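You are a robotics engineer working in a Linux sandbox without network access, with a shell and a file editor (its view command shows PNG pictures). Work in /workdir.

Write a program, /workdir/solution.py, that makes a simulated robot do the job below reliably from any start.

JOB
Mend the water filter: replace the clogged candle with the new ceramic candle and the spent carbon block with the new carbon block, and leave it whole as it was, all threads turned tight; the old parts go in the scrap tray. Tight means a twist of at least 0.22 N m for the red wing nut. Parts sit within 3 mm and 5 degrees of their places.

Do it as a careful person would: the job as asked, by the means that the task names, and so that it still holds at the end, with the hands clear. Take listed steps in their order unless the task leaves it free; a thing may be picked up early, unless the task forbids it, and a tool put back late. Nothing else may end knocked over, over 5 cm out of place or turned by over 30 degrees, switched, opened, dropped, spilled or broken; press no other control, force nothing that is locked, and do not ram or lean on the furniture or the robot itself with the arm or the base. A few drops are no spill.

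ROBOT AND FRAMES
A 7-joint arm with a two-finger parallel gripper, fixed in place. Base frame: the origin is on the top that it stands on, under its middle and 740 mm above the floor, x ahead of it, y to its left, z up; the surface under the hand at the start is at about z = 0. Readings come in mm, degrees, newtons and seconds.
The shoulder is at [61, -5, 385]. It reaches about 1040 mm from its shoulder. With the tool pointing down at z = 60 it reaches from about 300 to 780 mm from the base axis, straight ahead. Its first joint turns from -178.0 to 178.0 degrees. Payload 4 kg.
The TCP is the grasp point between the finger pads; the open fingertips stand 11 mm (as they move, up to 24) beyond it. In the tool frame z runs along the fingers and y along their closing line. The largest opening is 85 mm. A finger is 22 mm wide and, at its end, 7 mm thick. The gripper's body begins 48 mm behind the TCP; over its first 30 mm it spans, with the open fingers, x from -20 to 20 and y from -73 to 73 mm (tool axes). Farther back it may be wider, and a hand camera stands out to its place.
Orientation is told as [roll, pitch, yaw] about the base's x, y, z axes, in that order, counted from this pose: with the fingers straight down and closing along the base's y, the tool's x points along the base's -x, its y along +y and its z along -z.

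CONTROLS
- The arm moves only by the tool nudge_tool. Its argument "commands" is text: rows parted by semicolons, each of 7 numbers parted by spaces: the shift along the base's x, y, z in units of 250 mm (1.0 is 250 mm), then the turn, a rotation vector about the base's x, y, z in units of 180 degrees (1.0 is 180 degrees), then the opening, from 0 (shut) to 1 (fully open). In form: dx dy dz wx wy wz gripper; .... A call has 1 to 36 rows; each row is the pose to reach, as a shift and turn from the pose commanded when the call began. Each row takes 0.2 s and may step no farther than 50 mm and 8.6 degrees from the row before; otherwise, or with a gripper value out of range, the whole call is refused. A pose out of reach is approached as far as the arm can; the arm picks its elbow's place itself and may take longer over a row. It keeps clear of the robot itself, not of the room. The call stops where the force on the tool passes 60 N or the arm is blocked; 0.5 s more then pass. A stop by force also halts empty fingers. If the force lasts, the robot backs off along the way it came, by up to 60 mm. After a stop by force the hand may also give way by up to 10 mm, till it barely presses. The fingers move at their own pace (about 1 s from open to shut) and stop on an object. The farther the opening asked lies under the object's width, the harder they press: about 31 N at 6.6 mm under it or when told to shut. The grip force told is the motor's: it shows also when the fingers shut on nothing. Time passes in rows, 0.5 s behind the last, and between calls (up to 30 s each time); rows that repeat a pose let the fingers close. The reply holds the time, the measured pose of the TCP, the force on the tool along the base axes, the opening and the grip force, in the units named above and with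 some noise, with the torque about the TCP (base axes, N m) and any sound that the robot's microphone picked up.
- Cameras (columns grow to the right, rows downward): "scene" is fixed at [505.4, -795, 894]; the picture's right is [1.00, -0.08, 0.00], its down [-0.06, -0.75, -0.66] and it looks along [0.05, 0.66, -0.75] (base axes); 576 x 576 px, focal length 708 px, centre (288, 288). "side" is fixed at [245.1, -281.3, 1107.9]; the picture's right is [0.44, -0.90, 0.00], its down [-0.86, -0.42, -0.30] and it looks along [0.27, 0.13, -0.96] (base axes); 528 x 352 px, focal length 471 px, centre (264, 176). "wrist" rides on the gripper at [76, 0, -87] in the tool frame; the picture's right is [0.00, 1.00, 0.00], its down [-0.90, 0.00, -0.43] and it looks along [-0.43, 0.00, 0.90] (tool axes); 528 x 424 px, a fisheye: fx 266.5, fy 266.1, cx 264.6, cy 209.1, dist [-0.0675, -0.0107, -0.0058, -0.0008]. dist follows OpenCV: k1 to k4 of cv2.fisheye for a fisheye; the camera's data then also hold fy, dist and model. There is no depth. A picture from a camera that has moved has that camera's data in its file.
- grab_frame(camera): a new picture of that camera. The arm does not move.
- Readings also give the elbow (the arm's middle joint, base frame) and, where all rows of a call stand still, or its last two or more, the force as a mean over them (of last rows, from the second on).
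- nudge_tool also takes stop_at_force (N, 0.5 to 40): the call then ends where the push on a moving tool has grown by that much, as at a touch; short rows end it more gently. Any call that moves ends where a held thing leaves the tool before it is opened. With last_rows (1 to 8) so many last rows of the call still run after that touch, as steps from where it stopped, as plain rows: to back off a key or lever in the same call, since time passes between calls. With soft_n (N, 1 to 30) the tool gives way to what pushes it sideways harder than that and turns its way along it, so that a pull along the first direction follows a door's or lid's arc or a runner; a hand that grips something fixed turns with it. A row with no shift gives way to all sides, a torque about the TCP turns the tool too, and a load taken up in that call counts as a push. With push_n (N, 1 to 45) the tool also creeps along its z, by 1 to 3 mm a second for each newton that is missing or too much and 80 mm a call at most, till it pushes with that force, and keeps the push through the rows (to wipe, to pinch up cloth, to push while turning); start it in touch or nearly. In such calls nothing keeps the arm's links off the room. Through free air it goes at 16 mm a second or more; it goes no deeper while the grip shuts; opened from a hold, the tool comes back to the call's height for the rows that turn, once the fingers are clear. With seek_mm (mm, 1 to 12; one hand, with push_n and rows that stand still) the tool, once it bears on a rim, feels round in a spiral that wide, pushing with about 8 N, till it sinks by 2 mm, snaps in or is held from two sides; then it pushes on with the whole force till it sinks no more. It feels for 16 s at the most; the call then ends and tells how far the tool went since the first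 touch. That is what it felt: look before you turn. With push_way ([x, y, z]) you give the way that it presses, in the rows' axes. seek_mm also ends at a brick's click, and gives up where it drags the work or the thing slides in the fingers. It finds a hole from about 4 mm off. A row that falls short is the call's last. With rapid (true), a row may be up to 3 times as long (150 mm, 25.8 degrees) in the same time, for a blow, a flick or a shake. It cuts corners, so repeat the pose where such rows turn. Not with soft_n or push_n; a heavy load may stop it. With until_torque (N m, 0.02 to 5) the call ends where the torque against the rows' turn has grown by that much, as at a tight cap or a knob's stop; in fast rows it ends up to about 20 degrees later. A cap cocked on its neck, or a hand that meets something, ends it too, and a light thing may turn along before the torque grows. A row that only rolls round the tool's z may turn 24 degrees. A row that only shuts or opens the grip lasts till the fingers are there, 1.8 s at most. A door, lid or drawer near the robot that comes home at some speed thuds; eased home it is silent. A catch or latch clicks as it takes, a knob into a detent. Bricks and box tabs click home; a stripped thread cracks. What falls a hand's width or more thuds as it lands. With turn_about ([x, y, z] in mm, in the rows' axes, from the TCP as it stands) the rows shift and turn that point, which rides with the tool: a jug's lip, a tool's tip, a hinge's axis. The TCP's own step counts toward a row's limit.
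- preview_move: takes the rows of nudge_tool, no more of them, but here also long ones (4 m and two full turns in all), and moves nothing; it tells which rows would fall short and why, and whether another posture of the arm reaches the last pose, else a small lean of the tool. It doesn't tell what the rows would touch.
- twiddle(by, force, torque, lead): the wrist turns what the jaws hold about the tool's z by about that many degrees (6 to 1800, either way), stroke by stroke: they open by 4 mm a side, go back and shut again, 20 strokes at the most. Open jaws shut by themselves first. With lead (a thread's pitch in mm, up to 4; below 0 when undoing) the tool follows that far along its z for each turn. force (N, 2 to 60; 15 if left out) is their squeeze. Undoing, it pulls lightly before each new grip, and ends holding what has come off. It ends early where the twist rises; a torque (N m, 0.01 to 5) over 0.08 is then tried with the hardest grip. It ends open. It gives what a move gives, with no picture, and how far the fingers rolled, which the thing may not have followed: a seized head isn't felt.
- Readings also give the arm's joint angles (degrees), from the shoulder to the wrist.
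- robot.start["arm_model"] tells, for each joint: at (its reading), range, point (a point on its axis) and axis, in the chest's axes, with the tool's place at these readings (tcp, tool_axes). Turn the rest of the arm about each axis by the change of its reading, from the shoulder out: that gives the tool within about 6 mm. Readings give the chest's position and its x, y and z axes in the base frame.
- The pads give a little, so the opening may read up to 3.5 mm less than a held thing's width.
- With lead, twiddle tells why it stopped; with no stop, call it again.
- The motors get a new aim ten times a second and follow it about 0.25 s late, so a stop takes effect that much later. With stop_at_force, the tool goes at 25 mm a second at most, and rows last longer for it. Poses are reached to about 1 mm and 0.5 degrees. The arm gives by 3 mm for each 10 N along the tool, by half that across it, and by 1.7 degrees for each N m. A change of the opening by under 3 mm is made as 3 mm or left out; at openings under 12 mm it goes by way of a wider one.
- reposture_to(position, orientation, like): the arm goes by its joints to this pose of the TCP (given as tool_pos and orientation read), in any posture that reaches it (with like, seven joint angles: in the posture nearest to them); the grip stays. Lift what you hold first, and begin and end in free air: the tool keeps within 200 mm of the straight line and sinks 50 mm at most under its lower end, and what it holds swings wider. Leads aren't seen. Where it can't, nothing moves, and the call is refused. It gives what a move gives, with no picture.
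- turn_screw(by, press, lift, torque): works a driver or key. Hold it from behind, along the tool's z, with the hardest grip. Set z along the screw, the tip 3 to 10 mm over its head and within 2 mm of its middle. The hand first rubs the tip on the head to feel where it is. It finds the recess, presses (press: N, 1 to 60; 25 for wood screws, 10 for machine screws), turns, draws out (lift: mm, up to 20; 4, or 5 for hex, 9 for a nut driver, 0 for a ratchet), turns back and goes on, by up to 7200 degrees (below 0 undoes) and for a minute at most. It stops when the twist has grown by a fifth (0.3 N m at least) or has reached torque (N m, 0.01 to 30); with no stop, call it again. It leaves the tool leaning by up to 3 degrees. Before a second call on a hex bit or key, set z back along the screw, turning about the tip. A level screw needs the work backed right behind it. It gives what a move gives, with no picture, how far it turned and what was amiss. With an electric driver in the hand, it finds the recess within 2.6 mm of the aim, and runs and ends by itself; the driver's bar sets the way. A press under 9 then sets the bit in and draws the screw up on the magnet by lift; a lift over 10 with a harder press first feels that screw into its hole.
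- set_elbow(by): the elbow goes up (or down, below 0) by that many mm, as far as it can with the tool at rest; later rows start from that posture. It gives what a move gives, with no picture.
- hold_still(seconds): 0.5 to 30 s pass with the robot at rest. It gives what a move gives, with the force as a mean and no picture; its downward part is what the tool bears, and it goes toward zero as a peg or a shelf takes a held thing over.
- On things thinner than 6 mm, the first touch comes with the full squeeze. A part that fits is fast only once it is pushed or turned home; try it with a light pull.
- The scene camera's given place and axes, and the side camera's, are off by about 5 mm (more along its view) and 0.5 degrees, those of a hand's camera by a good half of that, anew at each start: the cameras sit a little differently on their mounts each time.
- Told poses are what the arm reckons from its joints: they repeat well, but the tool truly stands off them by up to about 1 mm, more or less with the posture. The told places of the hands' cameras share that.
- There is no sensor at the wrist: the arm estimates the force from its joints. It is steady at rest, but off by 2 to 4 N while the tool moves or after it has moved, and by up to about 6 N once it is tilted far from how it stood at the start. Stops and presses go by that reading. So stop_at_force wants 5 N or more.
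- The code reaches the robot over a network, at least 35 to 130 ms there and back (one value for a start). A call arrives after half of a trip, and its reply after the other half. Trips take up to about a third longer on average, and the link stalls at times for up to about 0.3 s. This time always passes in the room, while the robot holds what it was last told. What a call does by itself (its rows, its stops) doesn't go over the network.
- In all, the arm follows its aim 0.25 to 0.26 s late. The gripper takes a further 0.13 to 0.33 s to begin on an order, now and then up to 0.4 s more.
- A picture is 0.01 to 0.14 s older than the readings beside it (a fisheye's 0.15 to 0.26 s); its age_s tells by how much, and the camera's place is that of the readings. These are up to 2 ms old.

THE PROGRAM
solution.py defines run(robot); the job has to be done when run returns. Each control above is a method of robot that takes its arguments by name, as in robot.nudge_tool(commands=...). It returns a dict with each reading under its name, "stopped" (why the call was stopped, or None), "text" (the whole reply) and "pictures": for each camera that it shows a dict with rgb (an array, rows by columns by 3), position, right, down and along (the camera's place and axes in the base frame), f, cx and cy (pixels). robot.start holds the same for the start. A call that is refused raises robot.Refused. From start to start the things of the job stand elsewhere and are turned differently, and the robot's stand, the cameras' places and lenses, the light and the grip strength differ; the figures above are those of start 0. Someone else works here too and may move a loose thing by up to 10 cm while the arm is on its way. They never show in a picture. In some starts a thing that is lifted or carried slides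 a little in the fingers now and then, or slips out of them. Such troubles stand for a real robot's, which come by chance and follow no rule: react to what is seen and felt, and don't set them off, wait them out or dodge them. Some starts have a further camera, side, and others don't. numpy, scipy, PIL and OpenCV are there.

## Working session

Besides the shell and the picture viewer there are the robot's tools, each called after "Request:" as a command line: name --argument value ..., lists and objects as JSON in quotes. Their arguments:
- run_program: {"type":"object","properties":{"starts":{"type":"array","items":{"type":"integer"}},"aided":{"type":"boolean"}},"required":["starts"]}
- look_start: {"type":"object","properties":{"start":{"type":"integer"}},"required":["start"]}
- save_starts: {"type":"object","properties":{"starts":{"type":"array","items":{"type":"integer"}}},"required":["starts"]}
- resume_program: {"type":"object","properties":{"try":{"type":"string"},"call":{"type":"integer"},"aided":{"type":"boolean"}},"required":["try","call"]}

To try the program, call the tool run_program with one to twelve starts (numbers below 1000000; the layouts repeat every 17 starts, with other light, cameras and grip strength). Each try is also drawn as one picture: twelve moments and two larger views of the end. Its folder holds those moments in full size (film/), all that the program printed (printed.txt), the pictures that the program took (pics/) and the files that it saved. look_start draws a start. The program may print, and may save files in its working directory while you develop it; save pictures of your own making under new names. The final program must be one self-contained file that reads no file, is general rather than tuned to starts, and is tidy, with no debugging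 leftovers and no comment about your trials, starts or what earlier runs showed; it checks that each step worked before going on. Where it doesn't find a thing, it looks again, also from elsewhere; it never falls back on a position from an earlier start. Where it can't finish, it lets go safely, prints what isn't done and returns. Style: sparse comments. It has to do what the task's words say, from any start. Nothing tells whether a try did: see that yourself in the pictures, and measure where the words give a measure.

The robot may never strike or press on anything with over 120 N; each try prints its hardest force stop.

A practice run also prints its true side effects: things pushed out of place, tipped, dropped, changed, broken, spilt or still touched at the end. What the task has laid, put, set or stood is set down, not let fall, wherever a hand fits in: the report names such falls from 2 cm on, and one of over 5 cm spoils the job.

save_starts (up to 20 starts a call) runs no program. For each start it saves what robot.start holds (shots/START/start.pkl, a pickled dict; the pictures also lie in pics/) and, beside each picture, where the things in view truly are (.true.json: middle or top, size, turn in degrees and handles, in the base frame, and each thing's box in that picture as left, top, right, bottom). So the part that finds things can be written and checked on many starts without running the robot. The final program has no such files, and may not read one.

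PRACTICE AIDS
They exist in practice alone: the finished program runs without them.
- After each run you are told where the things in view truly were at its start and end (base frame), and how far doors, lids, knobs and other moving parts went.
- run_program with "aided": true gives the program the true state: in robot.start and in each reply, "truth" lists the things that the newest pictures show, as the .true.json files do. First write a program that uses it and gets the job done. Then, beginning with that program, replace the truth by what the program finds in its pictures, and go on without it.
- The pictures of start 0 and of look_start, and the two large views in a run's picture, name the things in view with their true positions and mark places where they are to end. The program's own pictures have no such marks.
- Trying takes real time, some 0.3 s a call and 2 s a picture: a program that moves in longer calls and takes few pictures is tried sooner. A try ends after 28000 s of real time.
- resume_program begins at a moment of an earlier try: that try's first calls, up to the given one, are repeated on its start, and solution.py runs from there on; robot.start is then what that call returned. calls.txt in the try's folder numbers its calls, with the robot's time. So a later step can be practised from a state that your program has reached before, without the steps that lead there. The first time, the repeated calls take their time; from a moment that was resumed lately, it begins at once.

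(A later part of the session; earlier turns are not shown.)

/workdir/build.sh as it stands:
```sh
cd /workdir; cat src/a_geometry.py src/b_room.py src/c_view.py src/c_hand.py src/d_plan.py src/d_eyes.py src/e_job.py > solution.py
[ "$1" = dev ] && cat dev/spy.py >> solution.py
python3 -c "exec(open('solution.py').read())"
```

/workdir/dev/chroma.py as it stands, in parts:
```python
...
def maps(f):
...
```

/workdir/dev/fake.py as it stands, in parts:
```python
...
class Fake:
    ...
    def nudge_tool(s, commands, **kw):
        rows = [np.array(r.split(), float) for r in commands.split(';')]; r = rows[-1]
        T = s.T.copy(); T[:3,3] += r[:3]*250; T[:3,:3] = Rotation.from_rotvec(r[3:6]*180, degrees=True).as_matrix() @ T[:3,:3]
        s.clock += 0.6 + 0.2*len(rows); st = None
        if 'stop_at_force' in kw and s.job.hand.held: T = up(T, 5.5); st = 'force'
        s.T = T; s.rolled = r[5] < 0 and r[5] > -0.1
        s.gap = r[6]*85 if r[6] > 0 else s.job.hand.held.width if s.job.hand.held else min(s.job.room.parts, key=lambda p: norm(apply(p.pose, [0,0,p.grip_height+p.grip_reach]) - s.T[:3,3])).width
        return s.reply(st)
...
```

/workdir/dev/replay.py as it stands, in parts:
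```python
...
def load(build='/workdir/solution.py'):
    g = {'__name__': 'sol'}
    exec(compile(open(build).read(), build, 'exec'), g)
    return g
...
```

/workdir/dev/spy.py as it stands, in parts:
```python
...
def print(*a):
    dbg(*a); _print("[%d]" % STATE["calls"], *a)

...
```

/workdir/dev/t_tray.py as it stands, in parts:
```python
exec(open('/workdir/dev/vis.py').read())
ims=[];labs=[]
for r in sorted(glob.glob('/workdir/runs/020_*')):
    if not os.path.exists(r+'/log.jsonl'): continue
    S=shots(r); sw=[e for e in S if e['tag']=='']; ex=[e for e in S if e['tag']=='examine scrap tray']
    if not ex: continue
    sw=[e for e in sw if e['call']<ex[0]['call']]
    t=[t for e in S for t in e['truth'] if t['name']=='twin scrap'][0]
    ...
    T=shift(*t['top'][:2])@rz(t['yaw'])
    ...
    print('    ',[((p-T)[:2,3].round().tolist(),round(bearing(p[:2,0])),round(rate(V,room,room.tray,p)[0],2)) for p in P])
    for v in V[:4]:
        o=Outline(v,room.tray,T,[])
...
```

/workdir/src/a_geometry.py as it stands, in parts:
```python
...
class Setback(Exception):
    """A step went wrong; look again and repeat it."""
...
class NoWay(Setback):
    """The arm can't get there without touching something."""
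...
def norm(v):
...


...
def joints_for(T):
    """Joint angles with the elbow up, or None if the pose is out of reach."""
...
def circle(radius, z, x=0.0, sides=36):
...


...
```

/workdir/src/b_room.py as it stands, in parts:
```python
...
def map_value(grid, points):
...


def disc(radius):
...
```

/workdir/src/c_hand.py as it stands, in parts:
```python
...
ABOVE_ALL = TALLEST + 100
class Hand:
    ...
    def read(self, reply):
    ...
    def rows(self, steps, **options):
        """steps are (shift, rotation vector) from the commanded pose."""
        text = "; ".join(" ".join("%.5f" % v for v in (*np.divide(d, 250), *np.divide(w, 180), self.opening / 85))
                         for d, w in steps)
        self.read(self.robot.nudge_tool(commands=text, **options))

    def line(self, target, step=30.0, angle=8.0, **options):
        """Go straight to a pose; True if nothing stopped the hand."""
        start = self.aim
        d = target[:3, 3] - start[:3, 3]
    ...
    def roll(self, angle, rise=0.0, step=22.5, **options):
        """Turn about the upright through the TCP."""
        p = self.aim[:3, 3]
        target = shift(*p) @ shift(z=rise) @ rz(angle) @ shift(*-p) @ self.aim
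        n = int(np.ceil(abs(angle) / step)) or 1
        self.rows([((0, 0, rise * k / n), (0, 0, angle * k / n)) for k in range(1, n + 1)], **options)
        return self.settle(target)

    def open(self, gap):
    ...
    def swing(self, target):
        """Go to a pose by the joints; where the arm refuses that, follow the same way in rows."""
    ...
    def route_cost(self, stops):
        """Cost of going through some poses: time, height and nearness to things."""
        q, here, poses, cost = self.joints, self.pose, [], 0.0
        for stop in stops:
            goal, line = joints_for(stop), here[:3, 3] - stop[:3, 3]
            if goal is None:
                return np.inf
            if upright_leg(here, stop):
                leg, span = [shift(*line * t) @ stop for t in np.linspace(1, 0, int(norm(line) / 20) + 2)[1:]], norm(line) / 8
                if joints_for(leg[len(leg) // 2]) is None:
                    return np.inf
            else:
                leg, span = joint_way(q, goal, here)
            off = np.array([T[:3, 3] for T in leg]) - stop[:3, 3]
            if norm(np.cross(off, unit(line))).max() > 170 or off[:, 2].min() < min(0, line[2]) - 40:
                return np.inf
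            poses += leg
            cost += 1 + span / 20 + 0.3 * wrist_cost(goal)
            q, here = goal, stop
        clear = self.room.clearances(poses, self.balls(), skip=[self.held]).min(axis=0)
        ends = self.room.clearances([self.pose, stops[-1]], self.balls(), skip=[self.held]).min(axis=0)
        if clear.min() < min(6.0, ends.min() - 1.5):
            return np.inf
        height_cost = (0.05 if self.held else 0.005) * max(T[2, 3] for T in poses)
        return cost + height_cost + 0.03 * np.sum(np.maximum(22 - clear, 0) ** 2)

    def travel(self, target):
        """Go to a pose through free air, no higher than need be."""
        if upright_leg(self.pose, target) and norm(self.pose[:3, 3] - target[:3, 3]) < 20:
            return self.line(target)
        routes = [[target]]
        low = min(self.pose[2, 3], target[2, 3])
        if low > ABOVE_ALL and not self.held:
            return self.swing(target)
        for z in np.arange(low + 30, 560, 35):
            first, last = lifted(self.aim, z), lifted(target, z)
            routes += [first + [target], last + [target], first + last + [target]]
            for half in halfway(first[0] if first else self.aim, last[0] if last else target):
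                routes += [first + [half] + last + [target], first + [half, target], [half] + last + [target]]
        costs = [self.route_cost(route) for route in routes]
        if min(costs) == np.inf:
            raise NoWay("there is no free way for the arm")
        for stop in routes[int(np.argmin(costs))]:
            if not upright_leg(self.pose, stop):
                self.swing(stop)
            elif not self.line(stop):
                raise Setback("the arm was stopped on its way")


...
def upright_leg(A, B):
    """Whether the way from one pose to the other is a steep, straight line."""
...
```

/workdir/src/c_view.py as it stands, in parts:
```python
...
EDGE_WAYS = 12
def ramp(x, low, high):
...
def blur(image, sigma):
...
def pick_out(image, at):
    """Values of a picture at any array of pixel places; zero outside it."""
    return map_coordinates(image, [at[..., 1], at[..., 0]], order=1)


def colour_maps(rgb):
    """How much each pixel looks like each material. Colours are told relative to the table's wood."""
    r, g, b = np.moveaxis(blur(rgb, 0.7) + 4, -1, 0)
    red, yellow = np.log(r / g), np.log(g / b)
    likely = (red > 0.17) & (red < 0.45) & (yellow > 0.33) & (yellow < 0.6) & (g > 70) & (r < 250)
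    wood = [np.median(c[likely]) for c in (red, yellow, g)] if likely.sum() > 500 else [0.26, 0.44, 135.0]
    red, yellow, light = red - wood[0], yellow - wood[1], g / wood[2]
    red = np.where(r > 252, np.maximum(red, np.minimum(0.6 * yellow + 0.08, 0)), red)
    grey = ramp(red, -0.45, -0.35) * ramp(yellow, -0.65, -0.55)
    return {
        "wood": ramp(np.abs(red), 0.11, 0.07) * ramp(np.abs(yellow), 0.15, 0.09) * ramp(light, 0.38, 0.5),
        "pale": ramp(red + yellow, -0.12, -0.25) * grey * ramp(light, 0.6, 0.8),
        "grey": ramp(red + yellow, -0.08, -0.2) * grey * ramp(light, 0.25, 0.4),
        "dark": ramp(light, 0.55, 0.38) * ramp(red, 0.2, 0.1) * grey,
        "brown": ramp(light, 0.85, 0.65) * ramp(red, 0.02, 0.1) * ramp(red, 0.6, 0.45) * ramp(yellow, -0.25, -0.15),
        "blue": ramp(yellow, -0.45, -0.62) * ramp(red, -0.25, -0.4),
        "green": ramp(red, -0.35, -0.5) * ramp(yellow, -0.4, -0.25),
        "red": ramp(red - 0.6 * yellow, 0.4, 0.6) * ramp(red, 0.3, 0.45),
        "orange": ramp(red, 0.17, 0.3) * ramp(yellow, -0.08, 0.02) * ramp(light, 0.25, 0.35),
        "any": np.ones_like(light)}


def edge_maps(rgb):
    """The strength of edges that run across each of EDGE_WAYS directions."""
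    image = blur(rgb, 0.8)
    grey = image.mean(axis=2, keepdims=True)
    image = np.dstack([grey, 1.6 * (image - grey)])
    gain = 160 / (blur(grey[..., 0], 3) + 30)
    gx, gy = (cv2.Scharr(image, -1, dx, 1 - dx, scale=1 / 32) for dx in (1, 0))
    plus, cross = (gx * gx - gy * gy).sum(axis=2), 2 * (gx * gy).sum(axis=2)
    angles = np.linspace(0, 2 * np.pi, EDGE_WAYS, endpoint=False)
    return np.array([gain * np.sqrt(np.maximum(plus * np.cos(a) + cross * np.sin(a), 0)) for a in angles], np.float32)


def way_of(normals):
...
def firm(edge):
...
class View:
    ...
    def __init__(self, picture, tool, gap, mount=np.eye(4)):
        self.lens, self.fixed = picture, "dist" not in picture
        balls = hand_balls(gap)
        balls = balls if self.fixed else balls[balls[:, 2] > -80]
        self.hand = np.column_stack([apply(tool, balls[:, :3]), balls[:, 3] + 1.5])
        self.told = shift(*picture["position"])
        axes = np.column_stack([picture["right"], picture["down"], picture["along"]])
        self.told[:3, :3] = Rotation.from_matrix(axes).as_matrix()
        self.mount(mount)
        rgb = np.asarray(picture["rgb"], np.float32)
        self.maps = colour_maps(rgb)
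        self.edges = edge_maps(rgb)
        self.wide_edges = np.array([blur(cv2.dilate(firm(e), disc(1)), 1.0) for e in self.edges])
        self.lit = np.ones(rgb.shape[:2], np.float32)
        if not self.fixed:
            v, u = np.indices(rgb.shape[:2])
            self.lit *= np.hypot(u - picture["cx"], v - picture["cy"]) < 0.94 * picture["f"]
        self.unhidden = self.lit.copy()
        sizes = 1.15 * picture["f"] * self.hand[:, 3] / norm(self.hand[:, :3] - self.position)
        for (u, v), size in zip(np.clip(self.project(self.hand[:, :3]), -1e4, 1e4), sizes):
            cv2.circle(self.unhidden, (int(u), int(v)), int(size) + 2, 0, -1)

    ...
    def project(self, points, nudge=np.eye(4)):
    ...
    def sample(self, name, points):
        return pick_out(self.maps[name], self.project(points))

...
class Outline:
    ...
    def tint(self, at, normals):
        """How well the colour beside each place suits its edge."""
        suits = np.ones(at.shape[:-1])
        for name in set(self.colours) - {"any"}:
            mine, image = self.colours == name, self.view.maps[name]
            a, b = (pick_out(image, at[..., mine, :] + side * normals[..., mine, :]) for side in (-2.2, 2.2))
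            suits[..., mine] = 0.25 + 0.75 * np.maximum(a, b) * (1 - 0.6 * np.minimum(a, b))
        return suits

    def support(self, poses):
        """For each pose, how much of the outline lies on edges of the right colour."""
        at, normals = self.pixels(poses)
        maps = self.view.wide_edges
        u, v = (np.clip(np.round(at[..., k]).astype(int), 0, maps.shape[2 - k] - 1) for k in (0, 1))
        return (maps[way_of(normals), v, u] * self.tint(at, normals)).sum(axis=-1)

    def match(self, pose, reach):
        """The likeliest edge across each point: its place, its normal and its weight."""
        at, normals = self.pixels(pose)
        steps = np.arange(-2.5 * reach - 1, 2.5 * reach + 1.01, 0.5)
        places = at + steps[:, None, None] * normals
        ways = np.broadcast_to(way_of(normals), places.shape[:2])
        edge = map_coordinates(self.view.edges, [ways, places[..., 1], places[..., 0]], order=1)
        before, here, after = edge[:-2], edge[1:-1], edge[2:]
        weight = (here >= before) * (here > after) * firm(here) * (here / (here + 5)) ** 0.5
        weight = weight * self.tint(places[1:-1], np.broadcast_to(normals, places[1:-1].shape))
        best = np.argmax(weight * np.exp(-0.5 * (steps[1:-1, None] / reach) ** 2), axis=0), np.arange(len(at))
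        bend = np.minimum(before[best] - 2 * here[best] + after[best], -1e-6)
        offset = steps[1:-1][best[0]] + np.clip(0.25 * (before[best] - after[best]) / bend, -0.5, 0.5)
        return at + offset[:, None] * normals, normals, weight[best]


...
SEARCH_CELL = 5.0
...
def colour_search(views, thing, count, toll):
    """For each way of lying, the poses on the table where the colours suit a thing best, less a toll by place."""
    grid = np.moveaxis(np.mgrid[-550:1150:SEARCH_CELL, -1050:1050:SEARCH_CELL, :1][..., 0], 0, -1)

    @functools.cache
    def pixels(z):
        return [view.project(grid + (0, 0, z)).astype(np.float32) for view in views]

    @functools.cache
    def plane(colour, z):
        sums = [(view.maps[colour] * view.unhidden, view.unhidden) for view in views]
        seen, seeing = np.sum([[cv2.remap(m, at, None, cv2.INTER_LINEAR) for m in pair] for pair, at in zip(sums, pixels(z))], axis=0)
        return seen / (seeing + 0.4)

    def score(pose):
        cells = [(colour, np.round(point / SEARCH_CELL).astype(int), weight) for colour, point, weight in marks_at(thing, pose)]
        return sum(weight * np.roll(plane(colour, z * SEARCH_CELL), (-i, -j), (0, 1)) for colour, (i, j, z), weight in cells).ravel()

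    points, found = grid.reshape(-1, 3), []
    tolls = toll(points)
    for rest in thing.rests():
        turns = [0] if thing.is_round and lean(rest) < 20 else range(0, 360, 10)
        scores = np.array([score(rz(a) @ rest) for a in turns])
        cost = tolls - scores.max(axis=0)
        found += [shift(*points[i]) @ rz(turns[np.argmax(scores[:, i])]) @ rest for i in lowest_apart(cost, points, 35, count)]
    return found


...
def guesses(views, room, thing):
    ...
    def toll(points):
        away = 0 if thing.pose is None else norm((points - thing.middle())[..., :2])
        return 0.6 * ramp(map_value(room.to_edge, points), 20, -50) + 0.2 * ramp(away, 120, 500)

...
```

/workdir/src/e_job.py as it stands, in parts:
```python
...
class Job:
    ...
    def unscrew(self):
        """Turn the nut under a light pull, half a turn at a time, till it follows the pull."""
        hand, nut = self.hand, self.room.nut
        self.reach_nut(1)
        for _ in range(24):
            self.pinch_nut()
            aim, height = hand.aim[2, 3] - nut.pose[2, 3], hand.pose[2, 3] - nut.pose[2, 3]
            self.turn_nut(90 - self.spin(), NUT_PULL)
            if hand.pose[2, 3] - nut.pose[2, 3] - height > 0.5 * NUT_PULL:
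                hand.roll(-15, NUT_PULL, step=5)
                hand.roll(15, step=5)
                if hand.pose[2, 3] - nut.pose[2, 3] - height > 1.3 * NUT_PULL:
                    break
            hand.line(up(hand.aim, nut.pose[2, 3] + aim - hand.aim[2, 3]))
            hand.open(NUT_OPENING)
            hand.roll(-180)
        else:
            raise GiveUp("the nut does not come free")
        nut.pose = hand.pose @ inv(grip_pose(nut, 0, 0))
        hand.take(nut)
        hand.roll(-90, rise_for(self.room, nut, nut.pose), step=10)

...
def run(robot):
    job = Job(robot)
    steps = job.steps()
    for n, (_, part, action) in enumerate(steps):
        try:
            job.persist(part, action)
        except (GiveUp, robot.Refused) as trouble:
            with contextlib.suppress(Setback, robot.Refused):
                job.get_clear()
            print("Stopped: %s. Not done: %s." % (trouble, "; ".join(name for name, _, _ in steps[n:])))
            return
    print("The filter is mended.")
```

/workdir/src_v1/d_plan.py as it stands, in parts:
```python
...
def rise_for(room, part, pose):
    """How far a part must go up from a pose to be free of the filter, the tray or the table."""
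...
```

View /tmp/a.png

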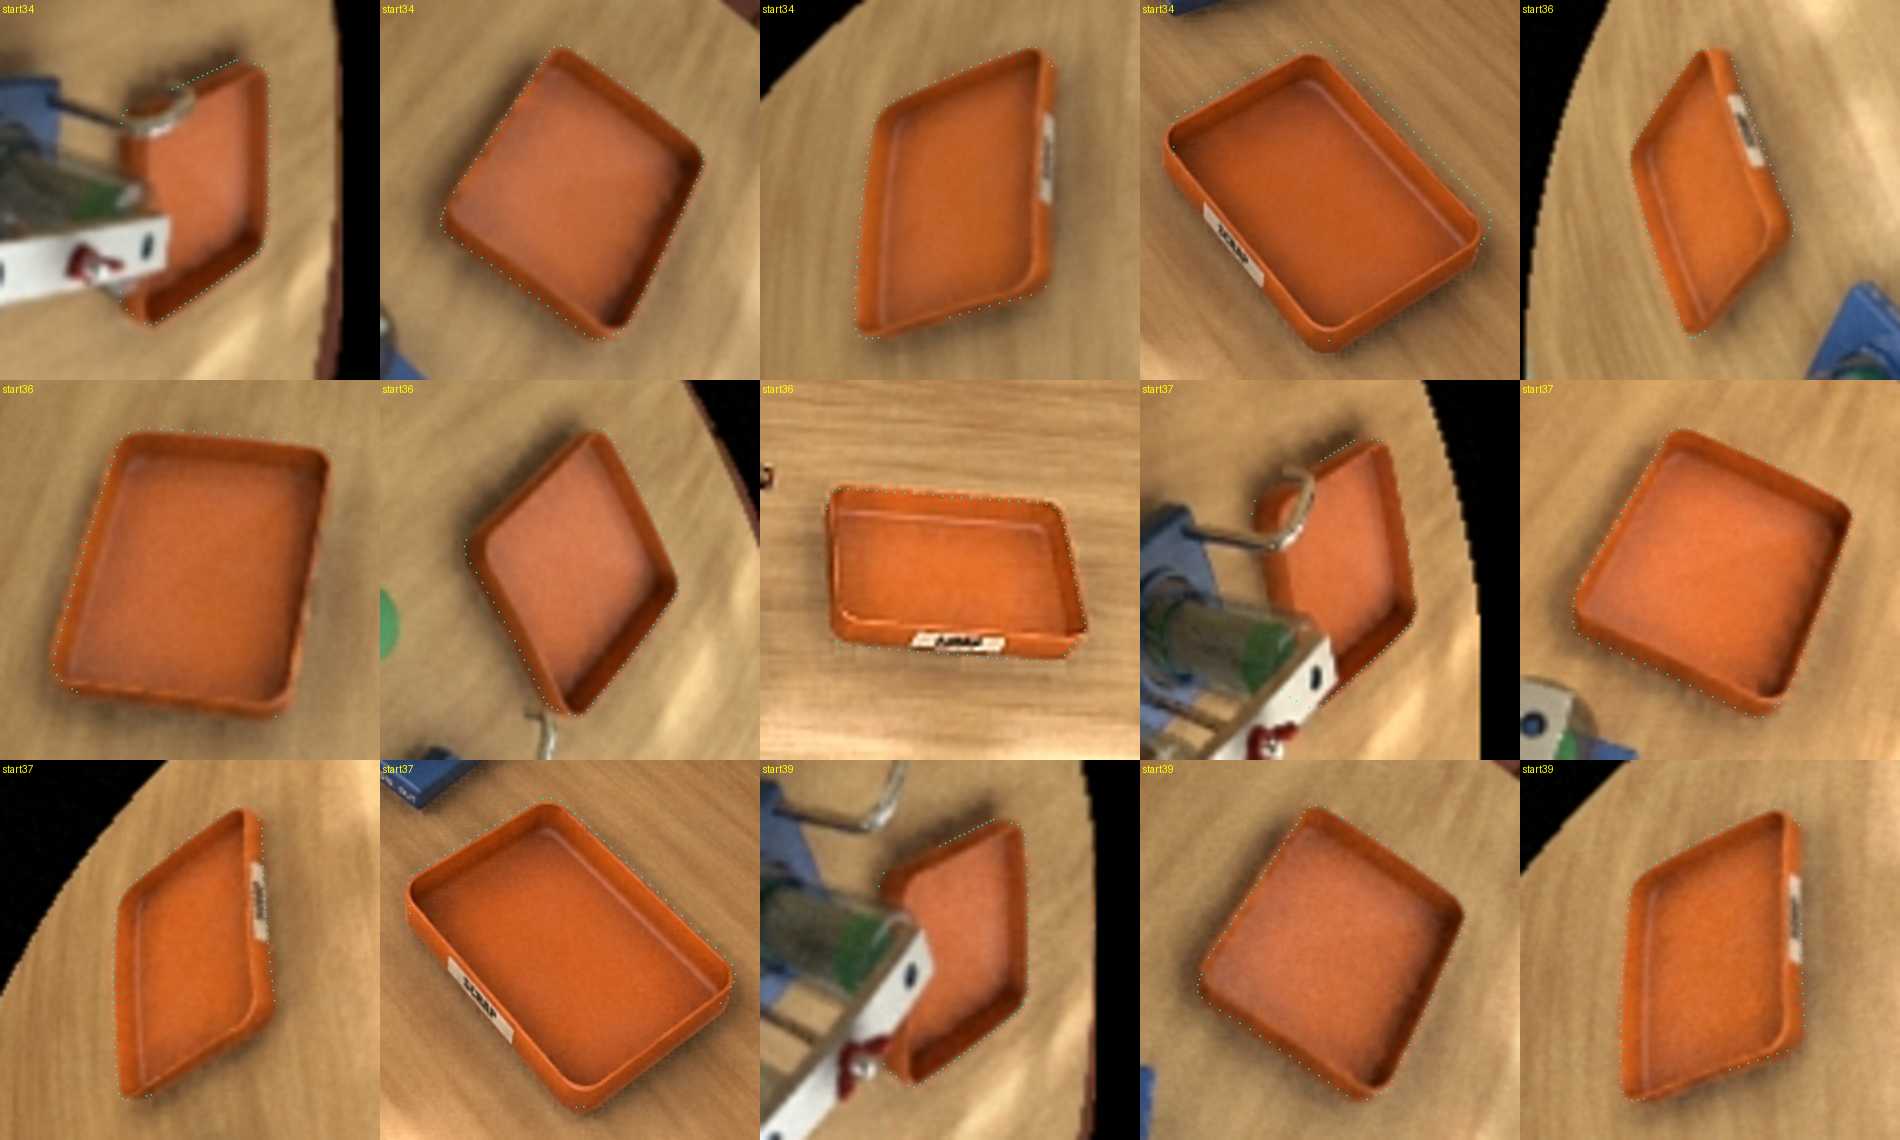

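```bash
cd /workdir && cp -r src src_v2 && python3 - <<'EOF'
import re
def sub(f,a,b,n=1):
    s=open(f).read(); assert s.count(a)>=1,(f,a); assert n==0 or s.count(a)==n,(f,a,s.count(a)); open(f,'w').write(s.replace(a,b))
V='src/c_view.py'
sub(V,'''    return map_coordinates(image, [at[..., 1], at[..., 0]], order=1)
''','''    return map_coordinates(image, [at[..., 1], at[..., 0]], order=1, output=float)


def as_bytes(shares):
    return np.round(255 * shares).astype(np.uint8)
''')
sub(V,'''* ramp(light, 0.25, 0.35),
        "any": np.ones_like(light)}''','''* ramp(light, 0.25, 0.35)}''')
sub(V,'''    """The strength of edges that run across each of EDGE_WAYS directions."""
    image = blur(rgb, 0.8)
    grey = image.mean(axis=2, keepdims=True)
    image = np.dstack([grey, 1.6 * (image - grey)])
    gain = 160 / (blur(grey[..., 0], 3) + 30)
    gx, gy = (cv2.Scharr(image, -1, dx, 1 - dx, scale=1 / 32) for dx in (1, 0))
    plus, cross = (gx * gx - gy * gy).sum(axis=2), 2 * (gx * gy).sum(axis=2)
    angles = np.linspace(0, 2 * np.pi, EDGE_WAYS, endpoint=False)
    return np.array([gain * np.sqrt(np.maximum(plus * np.cos(a) + cross * np.sin(a), 0)) for a in angles], np.float32)
''','''    """Two maps of squared gradients, which together tell the strength of edges in any direction."""
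    image = blur(rgb, 0.8)
    grey = image.mean(axis=2, keepdims=True)
    image = np.dstack([grey, 1.6 * (image - grey)])
    gain = 160 / (blur(grey[..., 0], 3) + 30)
    gx, gy = (gain[..., None] * cv2.Scharr(image, -1, dx, 1 - dx, scale=1 / 32) for dx in (1, 0))
    return (gx * gx - gy * gy).sum(axis=2), 2 * (gx * gy).sum(axis=2)


def edge_strength(gradients, nx, ny):
    return np.sqrt(np.maximum(gradients[0] * (nx * nx - ny * ny) + gradients[1] * (2 * nx * ny), 0))
''')
sub(V,'''        self.maps = colour_maps(rgb)
        self.edges = edge_maps(rgb)
        self.wide_edges = np.array([blur(cv2.dilate(firm(e), disc(1)), 1.0) for e in self.edges])
        self.lit = np.ones(rgb.shape[:2], np.float32)
''','''        self.maps = {name: as_bytes(shares) for name, shares in colour_maps(rgb).items()}
        self.gradients = edge_maps(rgb)
        edges = (firm(edge_strength(self.gradients, nx, ny)) for nx, ny, _ in circle(1, 0, sides=2 * EDGE_WAYS).tolist()[:EDGE_WAYS])
        self.wide_edges = np.array([as_bytes(blur(cv2.dilate(edge, disc(1)), 1.0)) for edge in edges])
        self.lit = np.ones(rgb.shape[:2], np.uint8)
''')
sub(V,"return pick_out(self.maps[name], self.project(points))","return pick_out(self.maps[name], self.project(points)) / 255")
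sub(V,"a, b = (pick_out(image, at[..., mine, :] + side * normals[..., mine, :]) for side in (-2.2, 2.2))","a, b = (pick_out(image, at[..., mine, :] + side * normals[..., mine, :]) / 255 for side in (-2.2, 2.2))")
sub(V,"return (maps[way_of(normals), v, u] * self.tint(at, normals)).sum(axis=-1)","return (maps[way_of(normals), v, u] * self.tint(at, normals)).sum(axis=-1) / 255")
sub(V,'''        ways = np.broadcast_to(way_of(normals), places.shape[:2])
        edge = map_coordinates(self.view.edges, [ways, places[..., 1], places[..., 0]], order=1)
''','''        edge = edge_strength([pick_out(image, places) for image in self.view.gradients], *normals.T)
''')
sub(V,'''    grid = np.moveaxis(np.mgrid[-550:1150:SEARCH_CELL, -1050:1050:SEARCH_CELL, :1][..., 0], 0, -1)

    @functools.cache
    def pixels(z):
        return [view.project(grid + (0, 0, z)).astype(np.float32) for view in views]

    @functools.cache
    def plane(colour, z):
        sums = [(view.maps[colour] * view.unhidden, view.unhidden) for view in views]
        seen, seeing = np.sum([[cv2.remap(m, at, None, cv2.INTER_LINEAR) for m in pair] for pair, at in zip(sums, pixels(z))], axis=0)
        return seen / (seeing + 0.4)
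''','''    grid = np.moveaxis(np.mgrid[-550:1150:SEARCH_CELL, -1050:1050:SEARCH_CELL, :1][..., 0], 0, -1)

    @functools.cache
    def plane(colour, z):
        sums = np.zeros(grid.shape[:2] + (2,), np.float32)
        for view in views:
            at = cv2.resize(view.project(grid[:-1:2, :-1:2] + (SEARCH_CELL / 2, SEARCH_CELL / 2, z)), grid.shape[1::-1])
            sums += cv2.remap(np.dstack([view.maps[colour] * view.unhidden, 255 * view.unhidden]), np.float32(at), None, cv2.INTER_LINEAR)
        return sums[..., 0] / (sums[..., 1] + 100)
''')
sub(V,'''        return 0.6 * ramp(map_value(room.to_edge, points), 20, -50) + 0.2 * ramp(away, 120, 500)''',
'''        off_table = ramp(map_value(room.to_edge, points), 20, -50) * (thing in room.parts)
        return 0.6 * off_table + 0.2 * ramp(away, 120, 500)''')
H='src/c_hand.py'
sub(H,'''        self.read(self.robot.nudge_tool(commands=text, **options))
''','''        try:
            self.read(self.robot.nudge_tool(commands=text, **options))
        except self.robot.Refused as refusal:
            raise Setback("a move was refused (%s)" % refusal)
''')
sub(H,'''        n = int(np.ceil(abs(angle) / step)) or 1
''','''        n = int(np.ceil(max(abs(angle) / step, min(abs(rise) / 0.5, abs(angle) / 8)))) or 1
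''')
sub(H,'''                if joints_for(leg[len(leg) // 2]) is None:
                    return np.inf
''','''                if joints_for(leg[len(leg) // 2]) is None:
                    return np.inf
                usual = joints_for(here)
                goal = q if usual is None else goal + q - usual  # a straight move keeps the elbow's swing
''')
sub(H,'''    def travel(self, target):
        """Go to a pose through free air, no higher than need be."""
        if upright_leg(self.pose, target) and norm(self.pose[:3, 3] - target[:3, 3]) < 20:
            return self.line(target)
        routes = [[target]]
        low = min(self.pose[2, 3], target[2, 3])
        if low > ABOVE_ALL and not self.held:
            return self.swing(target)
        for z in np.arange(low + 30, 560, 35):
''','''    def route_to(self, target):
        """The stops on a way through free air, no higher than need be."""
        routes = [[target]]
        for z in np.arange(min(self.pose[2, 3], target[2, 3]) + 30, 560, 35):
''')
sub(H,'''        for stop in routes[int(np.argmin(costs))]:
            if not upright_leg(self.pose, stop):
                self.swing(stop)
            elif not self.line(stop):
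                raise Setback("the arm was stopped on its way")
''','''        return routes[int(np.argmin(costs))]

    def travel(self, target):
        if upright_leg(self.pose, target) and norm(self.pose[:3, 3] - target[:3, 3]) < 20:
            return self.line(target)
        if min(self.pose[2, 3], target[2, 3]) > ABOVE_ALL and not self.held:
            return self.swing(target)
        for _ in range(6):
            for stop in self.route_to(target):
                if upright_leg(self.pose, stop):
                    if not self.line(stop):
                        raise Setback("the arm was stopped on its way")
                elif self.route_cost([stop]) < np.inf:
                    self.swing(stop)
                else:
                    break
            else:
                return True
        raise NoWay("there is no free way for the arm")
''')
J='src/e_job.py'
sub(J,"hand.roll(-90, rise_for(self.room, nut, nut.pose), step=10)","hand.roll(-90, rise_for(self.room, nut, nut.pose))")
sub(J,"except (GiveUp, robot.Refused) as trouble:\n            with contextlib.suppress(Setback, robot.Refused):","except GiveUp as trouble:\n            with contextlib.suppress(Setback):")
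EOF
sh build.sh dev && /usr/bin/time -v python3 dev/t_tray.py 2>&1 | egrep "020|\[|Maximum res|Elapsed"; cat dev/t_check.py
```

```text
exec(open('/workdir/dev/vis.py').read())
MT=mounts(); rng=np.random.default_rng(0); out=[]
for r in RUNS[int(sys.argv[1])::2]:
    for e,room,told in walk(r,MT[r][1]):
        if not e['tag'].startswith('check') or e['cam']!='wrist': continue
        part=next(p for p in room.parts if p.name==e['tag'][6:])
        if part not in told or told[part]['tilt'] not in (0,90): continue
        v=view_of(e,MT[r][0]); T=part.pose; others=room.things([part])
        seat=norm((inv(room.seat(part))@T)[:3,3])<9
        if seat and part is not room.nut: T=shift(0,0,room.seat(part)[2,3]-T[2,3])@T
        m=shift(*part.middle(T))
        P=shift(*rng.uniform(-5,5,2))@m@rz(0 if part.is_round else rng.uniform(-3,3))@inv(m)@T
        t0=time.time(); F,sh=align_flat([v],part,P,others); dt=time.time()-t0
        cs=colour_share([v],part,F,others); err=part.middle(F)-part.middle(T)
        a=rng.uniform(0,6.28); d=rng.uniform(15,60); P=shift(d*np.cos(a),d*np.sin(a))@T
        F2,sh2=align_flat([v],part,P,others); cs2=colour_share([v],part,F2,others)
        out.append(dict(run=r[-11:],file=e['file'],name=part.name,seat=seat,dist=norm(v.position-part.middle()),err=norm(err),exy=err[:2],yaw=wrap(bearing(F[:2,0])-bearing(T[:2,0])),sh=sh,cs=cs,err2=norm(part.middle(F2)-part.middle(T)),sh2=sh2,cs2=cs2,dt=dt,lying=told[part]['tilt']))
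pickle.dump(out,open(f'/tmp/check{sys.argv[1]}.pkl','wb'))
```

```bash
cd /workdir && cat >> dev/t_tray.py <<'EOF'
import resource; print('rss MB',resource.getrusage(0).ru_maxrss/1024)
EOF
sed -i 's/^    for v in V\[:4\]:/    t0=time.time(); print("     G",[((p-T)[:2,3].round().tolist(),round(bearing(p[:2,0]))) for p in guesses(V,room,room.tray)],round(time.time()-t0,1))\n    for v in V[:0]:/; s/^sheet(/#sheet(/' dev/t_tray.py && python3 dev/t_tray.py
cat > dev/t_check_stat.py <<'EOF'
import pickle,numpy as np
o=pickle.load(open('/tmp/check0.pkl','rb'))+pickle.load(open('/tmp/check1.pkl','rb'))
for k in sorted({(e['name'],e['seat']) for e in o}):
    E=[e for e in o if (e['name'],e['seat'])==k]; f=lambda n:np.array([e[n] for e in E])
    bad=f('sh2')[f('err2')>5]
    print(k,len(E),'err med %.1f max %.1f'%(np.median(f('err')),f('err').max()),'share min %.2f med %.2f'%(f('sh').min(),np.median(f('sh'))),'false max %.2f'%(bad.max() if len(bad) else 0))
EOF
ls -la /tmp/check?.pkl && python3 dev/t_check_stat.py; (python3 dev/t_check.py 0 & python3 dev/t_check.py 1; wait); echo; python3 dev/t_check_stat.py
```

```text
020_start34 edge [-51.] true rate 0.54 share 0.92
     [([3.0, 5.0], 140, np.float64(0.54)), ([13.0, -30.0], -150, np.float64(0.31)), ([-32.0, 10.0], 50, np.float64(0.18))]
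     G [([-2.0, 2.0], 135), ([-3.0, -34.0], -136), ([-33.0, -3.0], 45)] 1.2
020_start36 edge [-60.] true rate 0.58 share 0.93
     [([14.0, 0.0], 150, np.float64(0.59)), ([-6.0, 35.0], 40, np.float64(0.18)), ([-31.0, 5.0], 50, np.float64(0.23))]
     G [([0.0, 3.0], 135), ([-34.0, 1.0], 45), ([3.0, 38.0], 44)] 1.3
020_start37 edge [-49.] true rate 0.55 share 0.92
     [([8.0, 0.0], 150, np.float64(0.55)), ([18.0, -35.0], 40, np.float64(0.31)), ([-27.0, -5.0], 60, np.float64(0.27))]
     G [([1.0, -3.0], 135), ([-3.0, -36.0], 45), ([-36.0, -3.0], 45)] 1.1
020_start39 edge [-65.] true rate 0.59 share 0.95
     [([8.0, 5.0], 140, np.float64(0.59)), ([18.0, -30.0], 40, np.float64(0.32)), ([-27.0, 10.0], 50, np.float64(0.24))]
     G [([-1.0, 3.0], 135), ([-2.0, -33.0], 45), ([-35.0, 1.0], 45)] 1.1
020_start40 edge [-66.] true rate 0.44 share 0.85
     [([9.0, -1.0], 150, np.float64(0.36)), ([-1.0, 44.0], 40, np.float64(0.12)), ([-26.0, 9.0], 50, np.float64(0.21))]
     G [([-0.0, 3.0], 135), ([10.0, 16.0], 120), ([-33.0, -2.0], 45)] 1.7
020_start41 edge [-52.] true rate 0.57 share 0.87
     [([10.0, 5.0], 150, np.float64(0.57)), ([5.0, 45.0], 40, np.float64(0.14)), ([45.0, 0.0], 50, np.float64(0.24))]
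     G [([-1.0, 3.0], 135), ([36.0, 2.0], 46), ([-2.0, 40.0], 45)] 1.2
rss MB 243.546875
-rw-r--r-- 1 agent agent 90429 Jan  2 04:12 /tmp/check0.pkl
-rw-r--r-- 1 agent agent 85907 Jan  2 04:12 /tmp/check1.pkl
("candle's bell", np.False_) 43 err med 0.7 max 2.2 share min 0.47 med 0.72 false max 0.16
("candle's bell", np.True_) 44 err med 0.9 max 2.2 share min 0.38 med 0.61 false max 0.28
("carbon block's bell", np.False_) 43 err med 0.7 max 2.1 share min 0.52 med 0.69 false max 0.17
("carbon block's bell", np.True_) 44 err med 0.7 max 2.3 share min 0.41 med 0.58 false max 0.39
('clamp bar', np.False_) 50 err med 0.6 max 1.7 share min 0.66 med 0.82 false max 0.21
('clamp bar', np.True_) 44 err med 0.8 max 2.1 share min 0.63 med 0.80 false max 0.27
('clogged candle', np.False_) 15 err med 0.9 max 2.0 share min 0.65 med 0.69 false max 0.10
('clogged candle', np.True_) 30 err med 1.0 max 1.8 share min 0.65 med 0.76 false max 0.32
('new candle', np.False_) 42 err med 0.9 max 3.7 share min 0.37 med 0.63 false max 0.21
('new candle', np.True_) 15 err med 0.9 max 1.7 share min 0.54 med 0.68 false max 0.17
('new carbon block', np.False_) 42 err med 1.0 max 5.1 share min 0.00 med 0.62 false max 0.18
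('new carbon block', np.True_) 14 err med 0.9 max 1.9 share min 0.59 med 0.66 false max 0.23
('spent carbon block', np.False_) 15 err med 0.8 max 2.0 share min 0.48 med 0.54 false max 0.09
('spent carbon block', np.True_) 30 err med 0.6 max 2.1 share min 0.38 med 0.63 false max 0.19
('wing nut', np.False_) 73 err med 0.9 max 2.0 share min 0.26 med 0.49 false max 0.11
('wing nut', np.True_) 40 err med 0.6 max 1.6 share min 0.29 med 0.51 false max 0.16

("candle's bell", np.False_) 43 err med 0.7 max 2.2 share min 0.47 med 0.73 false max 0.16
("candle's bell", np.True_) 44 err med 0.9 max 2.2 share min 0.38 med 0.61 false max 0.28
("carbon block's bell", np.False_) 43 err med 0.7 max 2.1 share min 0.51 med 0.69 false max 0.18
("carbon block's bell", np.True_) 44 err med 0.7 max 2.3 share min 0.41 med 0.58 false max 0.39
('clamp bar', np.False_) 50 err med 0.6 max 1.7 share min 0.66 med 0.82 false max 0.21
('clamp bar', np.True_) 44 err med 0.8 max 2.1 share min 0.63 med 0.80 false max 0.27
('clogged candle', np.False_) 15 err med 0.9 max 2.0 share min 0.65 med 0.70 false max 0.10
('clogged candle', np.True_) 30 err med 1.0 max 1.8 share min 0.65 med 0.76 false max 0.32
('new candle', np.False_) 42 err med 0.9 max 3.7 share min 0.38 med 0.63 false max 0.21
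('new candle', np.True_) 15 err med 0.9 max 1.7 share min 0.54 med 0.68 false max 0.17
('new carbon block', np.False_) 42 err med 1.0 max 5.1 share min 0.00 med 0.62 false max 0.18
('new carbon block', np.True_) 14 err med 0.9 max 1.9 share min 0.59 med 0.66 false max 0.23
('spent carbon block', np.False_) 15 err med 0.8 max 2.0 share min 0.50 med 0.54 false max 0.09
('spent carbon block', np.True_) 30 err med 0.6 max 2.1 share min 0.37 med 0.63 false max 0.18
('wing nut', np.False_) 73 err med 0.9 max 2.0 share min 0.25 med 0.49 false max 0.11
('wing nut', np.True_) 40 err med 0.6 max 1.6 share min 0.27 med 0.50 false max 0.15
```

```bash
cd /workdir && cat > dev/mon.sh <<'EOF'
for i in $(seq 1 400); do echo "$(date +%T) $(free -m | awk 'NR==2{print $3}') $(ps -eo rss,comm --sort=-rss | awk 'NR>1&&NR<6{printf "%d:%s ",$1/1024,$2}')"; sleep 10; done > /tmp/mon.txt
EOF
nohup setsid sh dev/mon.sh >/dev/null 2>&1 &
echo started
```

```text
started
```

Request:
run_program --starts '[34,35,36,37,38,41,44,47]' --aided true

```text
start 34: the program ran to its end; ended at 1198 s after 763 calls; force stops 0; side effects: none; picture: runs/021_start34/film.png
truly, at the start (base frame, mm): filter base middle [614.0, -102.0, 94.0], turned -56.0 degrees; new ceramic candle middle [274.0, -116.0, 55.0], turned 129.0 degrees; filter bell middle [572.0, -51.0, 98.0], turned -56.0 degrees; new carbon block middle [454.0, 81.0, 54.0], turned 12.0 degrees; filter bell middle [636.0, -145.0, 98.0], turned -56.0 degrees; clamp bar middle [604.0, -98.0, 163.0], turned -56.0 degrees; red wing nut middle [604.0, -98.0, 178.0], turned -56.0 degrees; clogged candle middle [572.0, -51.0, 85.0], turned -56.0 degrees; spent carbon block middle [636.0, -145.0, 84.0], turned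 -56.0 degrees; twin scrap top [757.0, -375.0, 4.0], turned -45.0 degrees; leaflet middle [535.0, 298.0, 133.0], turned -48.0 degrees
truly, at the end (base frame, mm): filter base middle [614.0, -102.0, 94.0], turned -56.0 degrees; new ceramic candle middle [572.0, -51.0, 85.0], turned -122.0 degrees; filter bell middle [573.0, -51.0, 98.0], turned -56.0 degrees; new carbon block middle [636.0, -146.0, 84.0], turned 31.0 degrees; filter bell middle [636.0, -145.0, 97.0], turned -56.0 degrees; clamp bar middle [604.0, -98.0, 163.0], turned -56.0 degrees; red wing nut middle [604.0, -98.0, 178.0], turned -122.0 degrees; clogged candle middle [726.0, -343.0, 59.0], turned -75.0 degrees; spent carbon block middle [748.0, -404.0, 58.0], turned 60.0 degrees; twin scrap top [757.0, -375.0, 4.0], turned -45.0 degrees; leaflet middle [535.0, 298.0, 133.0], turned -48.0 degrees
[762] Stopped: the candle's bell is not to be found. Not done: check the result.
sim 1198 s, real 1423 s

start 35: the program ran to its end; ended at 1139 s after 730 calls; force stops 0; side effects: none; picture: runs/021_start35/film.png
truly, at the start (base frame, mm): filter base middle [347.0, -154.0, 94.0], turned -35.0 degrees; new ceramic candle middle [224.0, 13.0, 55.0], turned 37.0 degrees; filter bell middle [290.0, -121.0, 98.0], turned -35.0 degrees; new carbon block middle [238.0, 229.0, 54.0], turned 27.0 degrees; filter bell middle [383.0, -187.0, 98.0], turned -35.0 degrees; clamp bar middle [337.0, -154.0, 163.0], turned -35.0 degrees; red wing nut middle [337.0, -154.0, 178.0], turned -35.0 degrees; clogged candle middle [290.0, -121.0, 85.0], turned -35.0 degrees; spent carbon block middle [383.0, -187.0, 84.0], turned -35.0 degrees; twin scrap top [615.0, -304.0, 4.0], turned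 -45.0 degrees; scrap tray middle [615.0, -304.0, 18.0], turned -45.0 degrees
truly, at the end (base frame, mm): filter base middle [347.0, -154.0, 94.0], turned -36.0 degrees; new ceramic candle middle [290.0, -121.0, 85.0], turned 105.0 degrees; filter bell middle [290.0, -120.0, 98.0], turned -36.0 degrees; new carbon block middle [383.0, -187.0, 84.0], turned 51.0 degrees; filter bell middle [383.0, -187.0, 97.0], turned -35.0 degrees; clamp bar middle [337.0, -154.0, 163.0], turned -36.0 degrees; red wing nut middle [337.0, -154.0, 178.0], turned -100.0 degrees; clogged candle middle [649.0, -336.0, 59.0], turned -45.0 degrees; spent carbon block middle [585.0, -272.0, 58.0], turned -60.0 degrees; twin scrap top [615.0, -304.0, 4.0], turned -45.0 degrees
[730] Stopped: the candle's bell is not to be found. Not done: check the result.
sim 1139 s, real 1308 s

start 36: the program ran to its end; ended at 1131 s after 715 calls; force stops 0; side effects: none; picture: runs/021_start36/film.png
truly, at the start (base frame, mm): filter base middle [452.0, -273.0, 94.0], turned -27.0 degrees; new ceramic candle middle [294.0, -97.0, 55.0], turned 134.0 degrees; filter bell middle [391.0, -248.0, 98.0], turned -27.0 degrees; new carbon block middle [630.0, -166.0, 54.0], turned 167.0 degrees; filter bell middle [493.0, -301.0, 98.0], turned -27.0 degrees; clamp bar middle [442.0, -274.0, 163.0], turned -27.0 degrees; red wing nut middle [442.0, -274.0, 178.0], turned -27.0 degrees; clogged candle middle [391.0, -248.0, 85.0], turned -27.0 degrees; spent carbon block middle [493.0, -301.0, 84.0], turned -27.0 degrees; twin scrap top [721.0, -410.0, 4.0], turned -45.0 degrees
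truly, at the end (base frame, mm): filter base middle [452.0, -273.0, 94.0], turned -27.0 degrees; new ceramic candle middle [391.0, -248.0, 85.0], turned -13.0 degrees; filter bell middle [391.0, -248.0, 98.0], turned -27.0 degrees; new carbon block middle [492.0, -300.0, 84.0], turned 19.0 degrees; filter bell middle [493.0, -301.0, 97.0], turned -27.0 degrees; clamp bar middle [442.0, -275.0, 163.0], turned -28.0 degrees; red wing nut middle [442.0, -274.0, 178.0], turned -87.0 degrees; clogged candle middle [679.0, -365.0, 59.0], turned -16.0 degrees; spent carbon block middle [754.0, -441.0, 58.0], turned 105.0 degrees; twin scrap top [721.0, -410.0, 4.0], turned -45.0 degrees
[715] Stopped: the candle's bell is not to be found. Not done: check the result.
sim 1131 s, real 1348 s

start 37: the program ran to its end; ended at 1005 s after 670 calls; force stops 0; side effects: none; picture: runs/021_start37/film.png
truly, at the start (base frame, mm): filter base middle [621.0, -186.0, 94.0], turned -36.0 degrees; new ceramic candle middle [442.0, -192.0, 55.0], turned 84.0 degrees; filter bell middle [564.0, -153.0, 98.0], turned -36.0 degrees; new carbon block middle [432.0, 121.0, 54.0], turned -74.0 degrees; filter bell middle [657.0, -220.0, 98.0], turned -36.0 degrees; clamp bar middle [610.0, -187.0, 163.0], turned -36.0 degrees; red wing nut middle [610.0, -187.0, 178.0], turned -36.0 degrees; clogged candle middle [564.0, -153.0, 85.0], turned -36.0 degrees; spent carbon block middle [657.0, -220.0, 84.0], turned -36.0 degrees; twin scrap top [792.0, -410.0, 4.0], turned -45.0 degrees
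truly, at the end (base frame, mm): filter base middle [621.0, -186.0, 94.0], turned -36.0 degrees; new ceramic candle middle [564.0, -153.0, 85.0], turned 108.0 degrees; filter bell middle [564.0, -153.0, 98.0], turned -36.0 degrees; new carbon block middle [656.0, -220.0, 84.0], turned 24.0 degrees; filter bell middle [656.0, -220.0, 97.0], turned -35.0 degrees; clamp bar middle [610.0, -187.0, 163.0], turned -36.0 degrees; red wing nut middle [610.0, -187.0, 178.0], turned -100.0 degrees; clogged candle middle [750.0, -367.0, 59.0], turned -60.0 degrees; spent carbon block middle [825.0, -442.0, 58.0], turned -136.0 degrees; twin scrap top [792.0, -410.0, 4.0], turned -45.0 degrees; leaflet middle [589.0, 225.0, 133.0], turned -35.0 degrees
[670] Stopped: the candle's bell is not in the filter. Not done: check the result.
sim 1005 s, real 1213 s

start 38: the program ran to its end; ended at 1120 s after 713 calls; force stops 0; side effects: none; picture: runs/021_start38/film.png
truly, at the start (base frame, mm): filter base middle [494.0, -206.0, 94.0], turned -67.0 degrees; new ceramic candle middle [596.0, 40.0, 55.0], turned 23.0 degrees; filter bell middle [463.0, -148.0, 98.0], turned -67.0 degrees; new carbon block middle [379.0, -27.0, 54.0], turned 76.0 degrees; filter bell middle [508.0, -253.0, 98.0], turned -67.0 degrees; clamp bar middle [485.0, -200.0, 163.0], turned -67.0 degrees; red wing nut middle [485.0, -200.0, 178.0], turned -67.0 degrees; clogged candle middle [463.0, -148.0, 85.0], turned -67.0 degrees; spent carbon block middle [508.0, -253.0, 84.0], turned -67.0 degrees; twin scrap top [757.0, -375.0, 4.0], turned -45.0 degrees
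truly, at the end (base frame, mm): filter base middle [494.0, -206.0, 94.0], turned -67.0 degrees; new ceramic candle middle [462.0, -148.0, 85.0], turned 16.0 degrees; filter bell middle [463.0, -148.0, 98.0], turned -63.0 degrees; new carbon block middle [508.0, -253.0, 84.0], turned 55.0 degrees; filter bell middle [508.0, -253.0, 97.0], turned -67.0 degrees; clamp bar middle [485.0, -200.0, 163.0], turned -67.0 degrees; red wing nut middle [485.0, -200.0, 178.0], turned -145.0 degrees; clogged candle middle [725.0, -342.0, 59.0], turned -75.0 degrees; spent carbon block middle [748.0, -404.0, 58.0], turned 57.0 degrees; twin scrap top [757.0, -375.0, 4.0], turned -45.0 degrees
[713] Stopped: the candle's bell is not to be found. Not done: check the result.
sim 1120 s, real 1341 s

start 41: the program ran to its end; ended at 1178 s after 715 calls; force stops 0; side effects: none; picture: runs/021_start41/film.png
truly, at the start (base frame, mm): filter base middle [289.0, -276.0, 94.0], turned -16.0 degrees; new ceramic candle middle [190.0, -108.0, 20.0], turned -91.0 degrees; filter bell middle [224.0, -264.0, 98.0], turned -16.0 degrees; new carbon block middle [454.0, -105.0, 54.0], turned 19.0 degrees; filter bell middle [333.0, -296.0, 98.0], turned -16.0 degrees; clamp bar middle [279.0, -280.0, 163.0], turned -16.0 degrees; red wing nut middle [279.0, -280.0, 178.0], turned -16.0 degrees; clogged candle middle [224.0, -264.0, 85.0], turned -16.0 degrees; spent carbon block middle [333.0, -296.0, 84.0], turned -16.0 degrees; twin scrap top [615.0, -375.0, 4.0], turned -45.0 degrees
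truly, at the end (base frame, mm): filter base middle [289.0, -276.0, 94.0], turned -16.0 degrees; new ceramic candle middle [224.0, -264.0, 85.0], turned -31.0 degrees; filter bell middle [224.0, -264.0, 98.0], turned -17.0 degrees; new carbon block middle [333.0, -296.0, 84.0], turned -133.0 degrees; filter bell middle [334.0, -296.0, 98.0], turned -16.0 degrees; clamp bar middle [279.0, -280.0, 163.0], turned -16.0 degrees; red wing nut middle [279.0, -280.0, 178.0], turned -64.0 degrees; clogged candle middle [584.0, -342.0, 59.0], turned 0.0 degrees; spent carbon block middle [646.0, -407.0, 58.0], turned 60.0 degrees; twin scrap top [615.0, -375.0, 4.0], turned -45.0 degrees
[715] Stopped: the candle's bell is not to be found. Not done: check the result.
sim 1178 s, real 1331 s

start 44: the program ran to its end; ended at 1206 s after 783 calls; force stops 0; side effects: none; picture: runs/021_start44/film.png
truly, at the start (base frame, mm): filter base middle [684.0, -229.0, 94.0], turned 101.0 degrees; new ceramic candle middle [782.0, -567.0, 55.0], turned -72.0 degrees; filter bell middle [703.0, -292.0, 98.0], turned 101.0 degrees; new carbon block middle [893.0, -419.0, 54.0], turned -97.0 degrees; filter bell middle [681.0, -180.0, 98.0], turned 101.0 degrees; clamp bar middle [692.0, -236.0, 163.0], turned 101.0 degrees; red wing nut middle [692.0, -236.0, 178.0], turned 101.0 degrees; clogged candle middle [703.0, -292.0, 85.0], turned 101.0 degrees; spent carbon block middle [681.0, -180.0, 84.0], turned 101.0 degrees; twin scrap top [375.0, 21.0, 4.0], turned 135.0 degrees; leaflet middle [502.0, -593.0, 133.0], turned 134.0 degrees
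truly, at the end (base frame, mm): filter base middle [684.0, -229.0, 94.0], turned 101.0 degrees; new ceramic candle middle [702.0, -292.0, 85.0], turned -113.0 degrees; filter bell middle [702.0, -292.0, 98.0], turned 101.0 degrees; new carbon block middle [682.0, -180.0, 84.0], turned -11.0 degrees; filter bell middle [681.0, -180.0, 98.0], turned 101.0 degrees; clamp bar middle [692.0, -236.0, 163.0], turned 101.0 degrees; red wing nut middle [692.0, -236.0, 178.0], turned 48.0 degrees; clogged candle middle [407.0, -9.0, 59.0], turned 30.0 degrees; spent carbon block middle [342.0, 53.0, 58.0], turned 139.0 degrees; twin scrap top [375.0, 21.0, 4.0], turned 135.0 degrees; leaflet middle [502.0, -593.0, 133.0], turned 134.0 degrees
[782] Stopped: the candle's bell is not to be found. Not done: check the result.
sim 1206 s, real 1416 s

start 47: the program ran to its end; ended at 940 s after 650 calls; force stops 0; side effects: none; picture: runs/021_start47/film.png
truly, at the start (base frame, mm): filter base middle [432.0, -96.0, 94.0], turned -22.0 degrees; new ceramic candle middle [154.0, 56.0, 55.0], turned 129.0 degrees; filter bell middle [369.0, -77.0, 98.0], turned -22.0 degrees; new carbon block middle [306.0, 103.0, 54.0], turned -123.0 degrees; filter bell middle [475.0, -120.0, 98.0], turned -22.0 degrees; clamp bar middle [422.0, -98.0, 163.0], turned -22.0 degrees; red wing nut middle [422.0, -98.0, 178.0], turned -22.0 degrees; clogged candle middle [369.0, -77.0, 85.0], turned -22.0 degrees; spent carbon block middle [475.0, -120.0, 84.0], turned -22.0 degrees; twin scrap top [615.0, -375.0, 4.0], turned -45.0 degrees; leaflet middle [413.0, 264.0, 133.0], turned -45.0 degrees
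truly, at the end (base frame, mm): filter base middle [432.0, -96.0, 94.0], turned -22.0 degrees; new ceramic candle middle [368.0, -78.0, 85.0], turned 137.0 degrees; filter bell middle [369.0, -78.0, 98.0], turned -22.0 degrees; new carbon block middle [475.0, -120.0, 84.0], turned -55.0 degrees; filter bell middle [475.0, -120.0, 97.0], turned -22.0 degrees; clamp bar middle [422.0, -99.0, 163.0], turned -22.0 degrees; red wing nut middle [422.0, -99.0, 178.0], turned -87.0 degrees; clogged candle middle [585.0, -343.0, 59.0], turned -59.0 degrees; spent carbon block middle [649.0, -406.0, 58.0], turned 45.0 degrees; twin scrap top [615.0, -375.0, 4.0], turned -45.0 degrees; leaflet middle [413.0, 264.0, 133.0], turned -45.0 degrees
[650] Stopped: the candle's bell is not in the filter. Not done: check the result.
sim 940 s, real 1176 s
```

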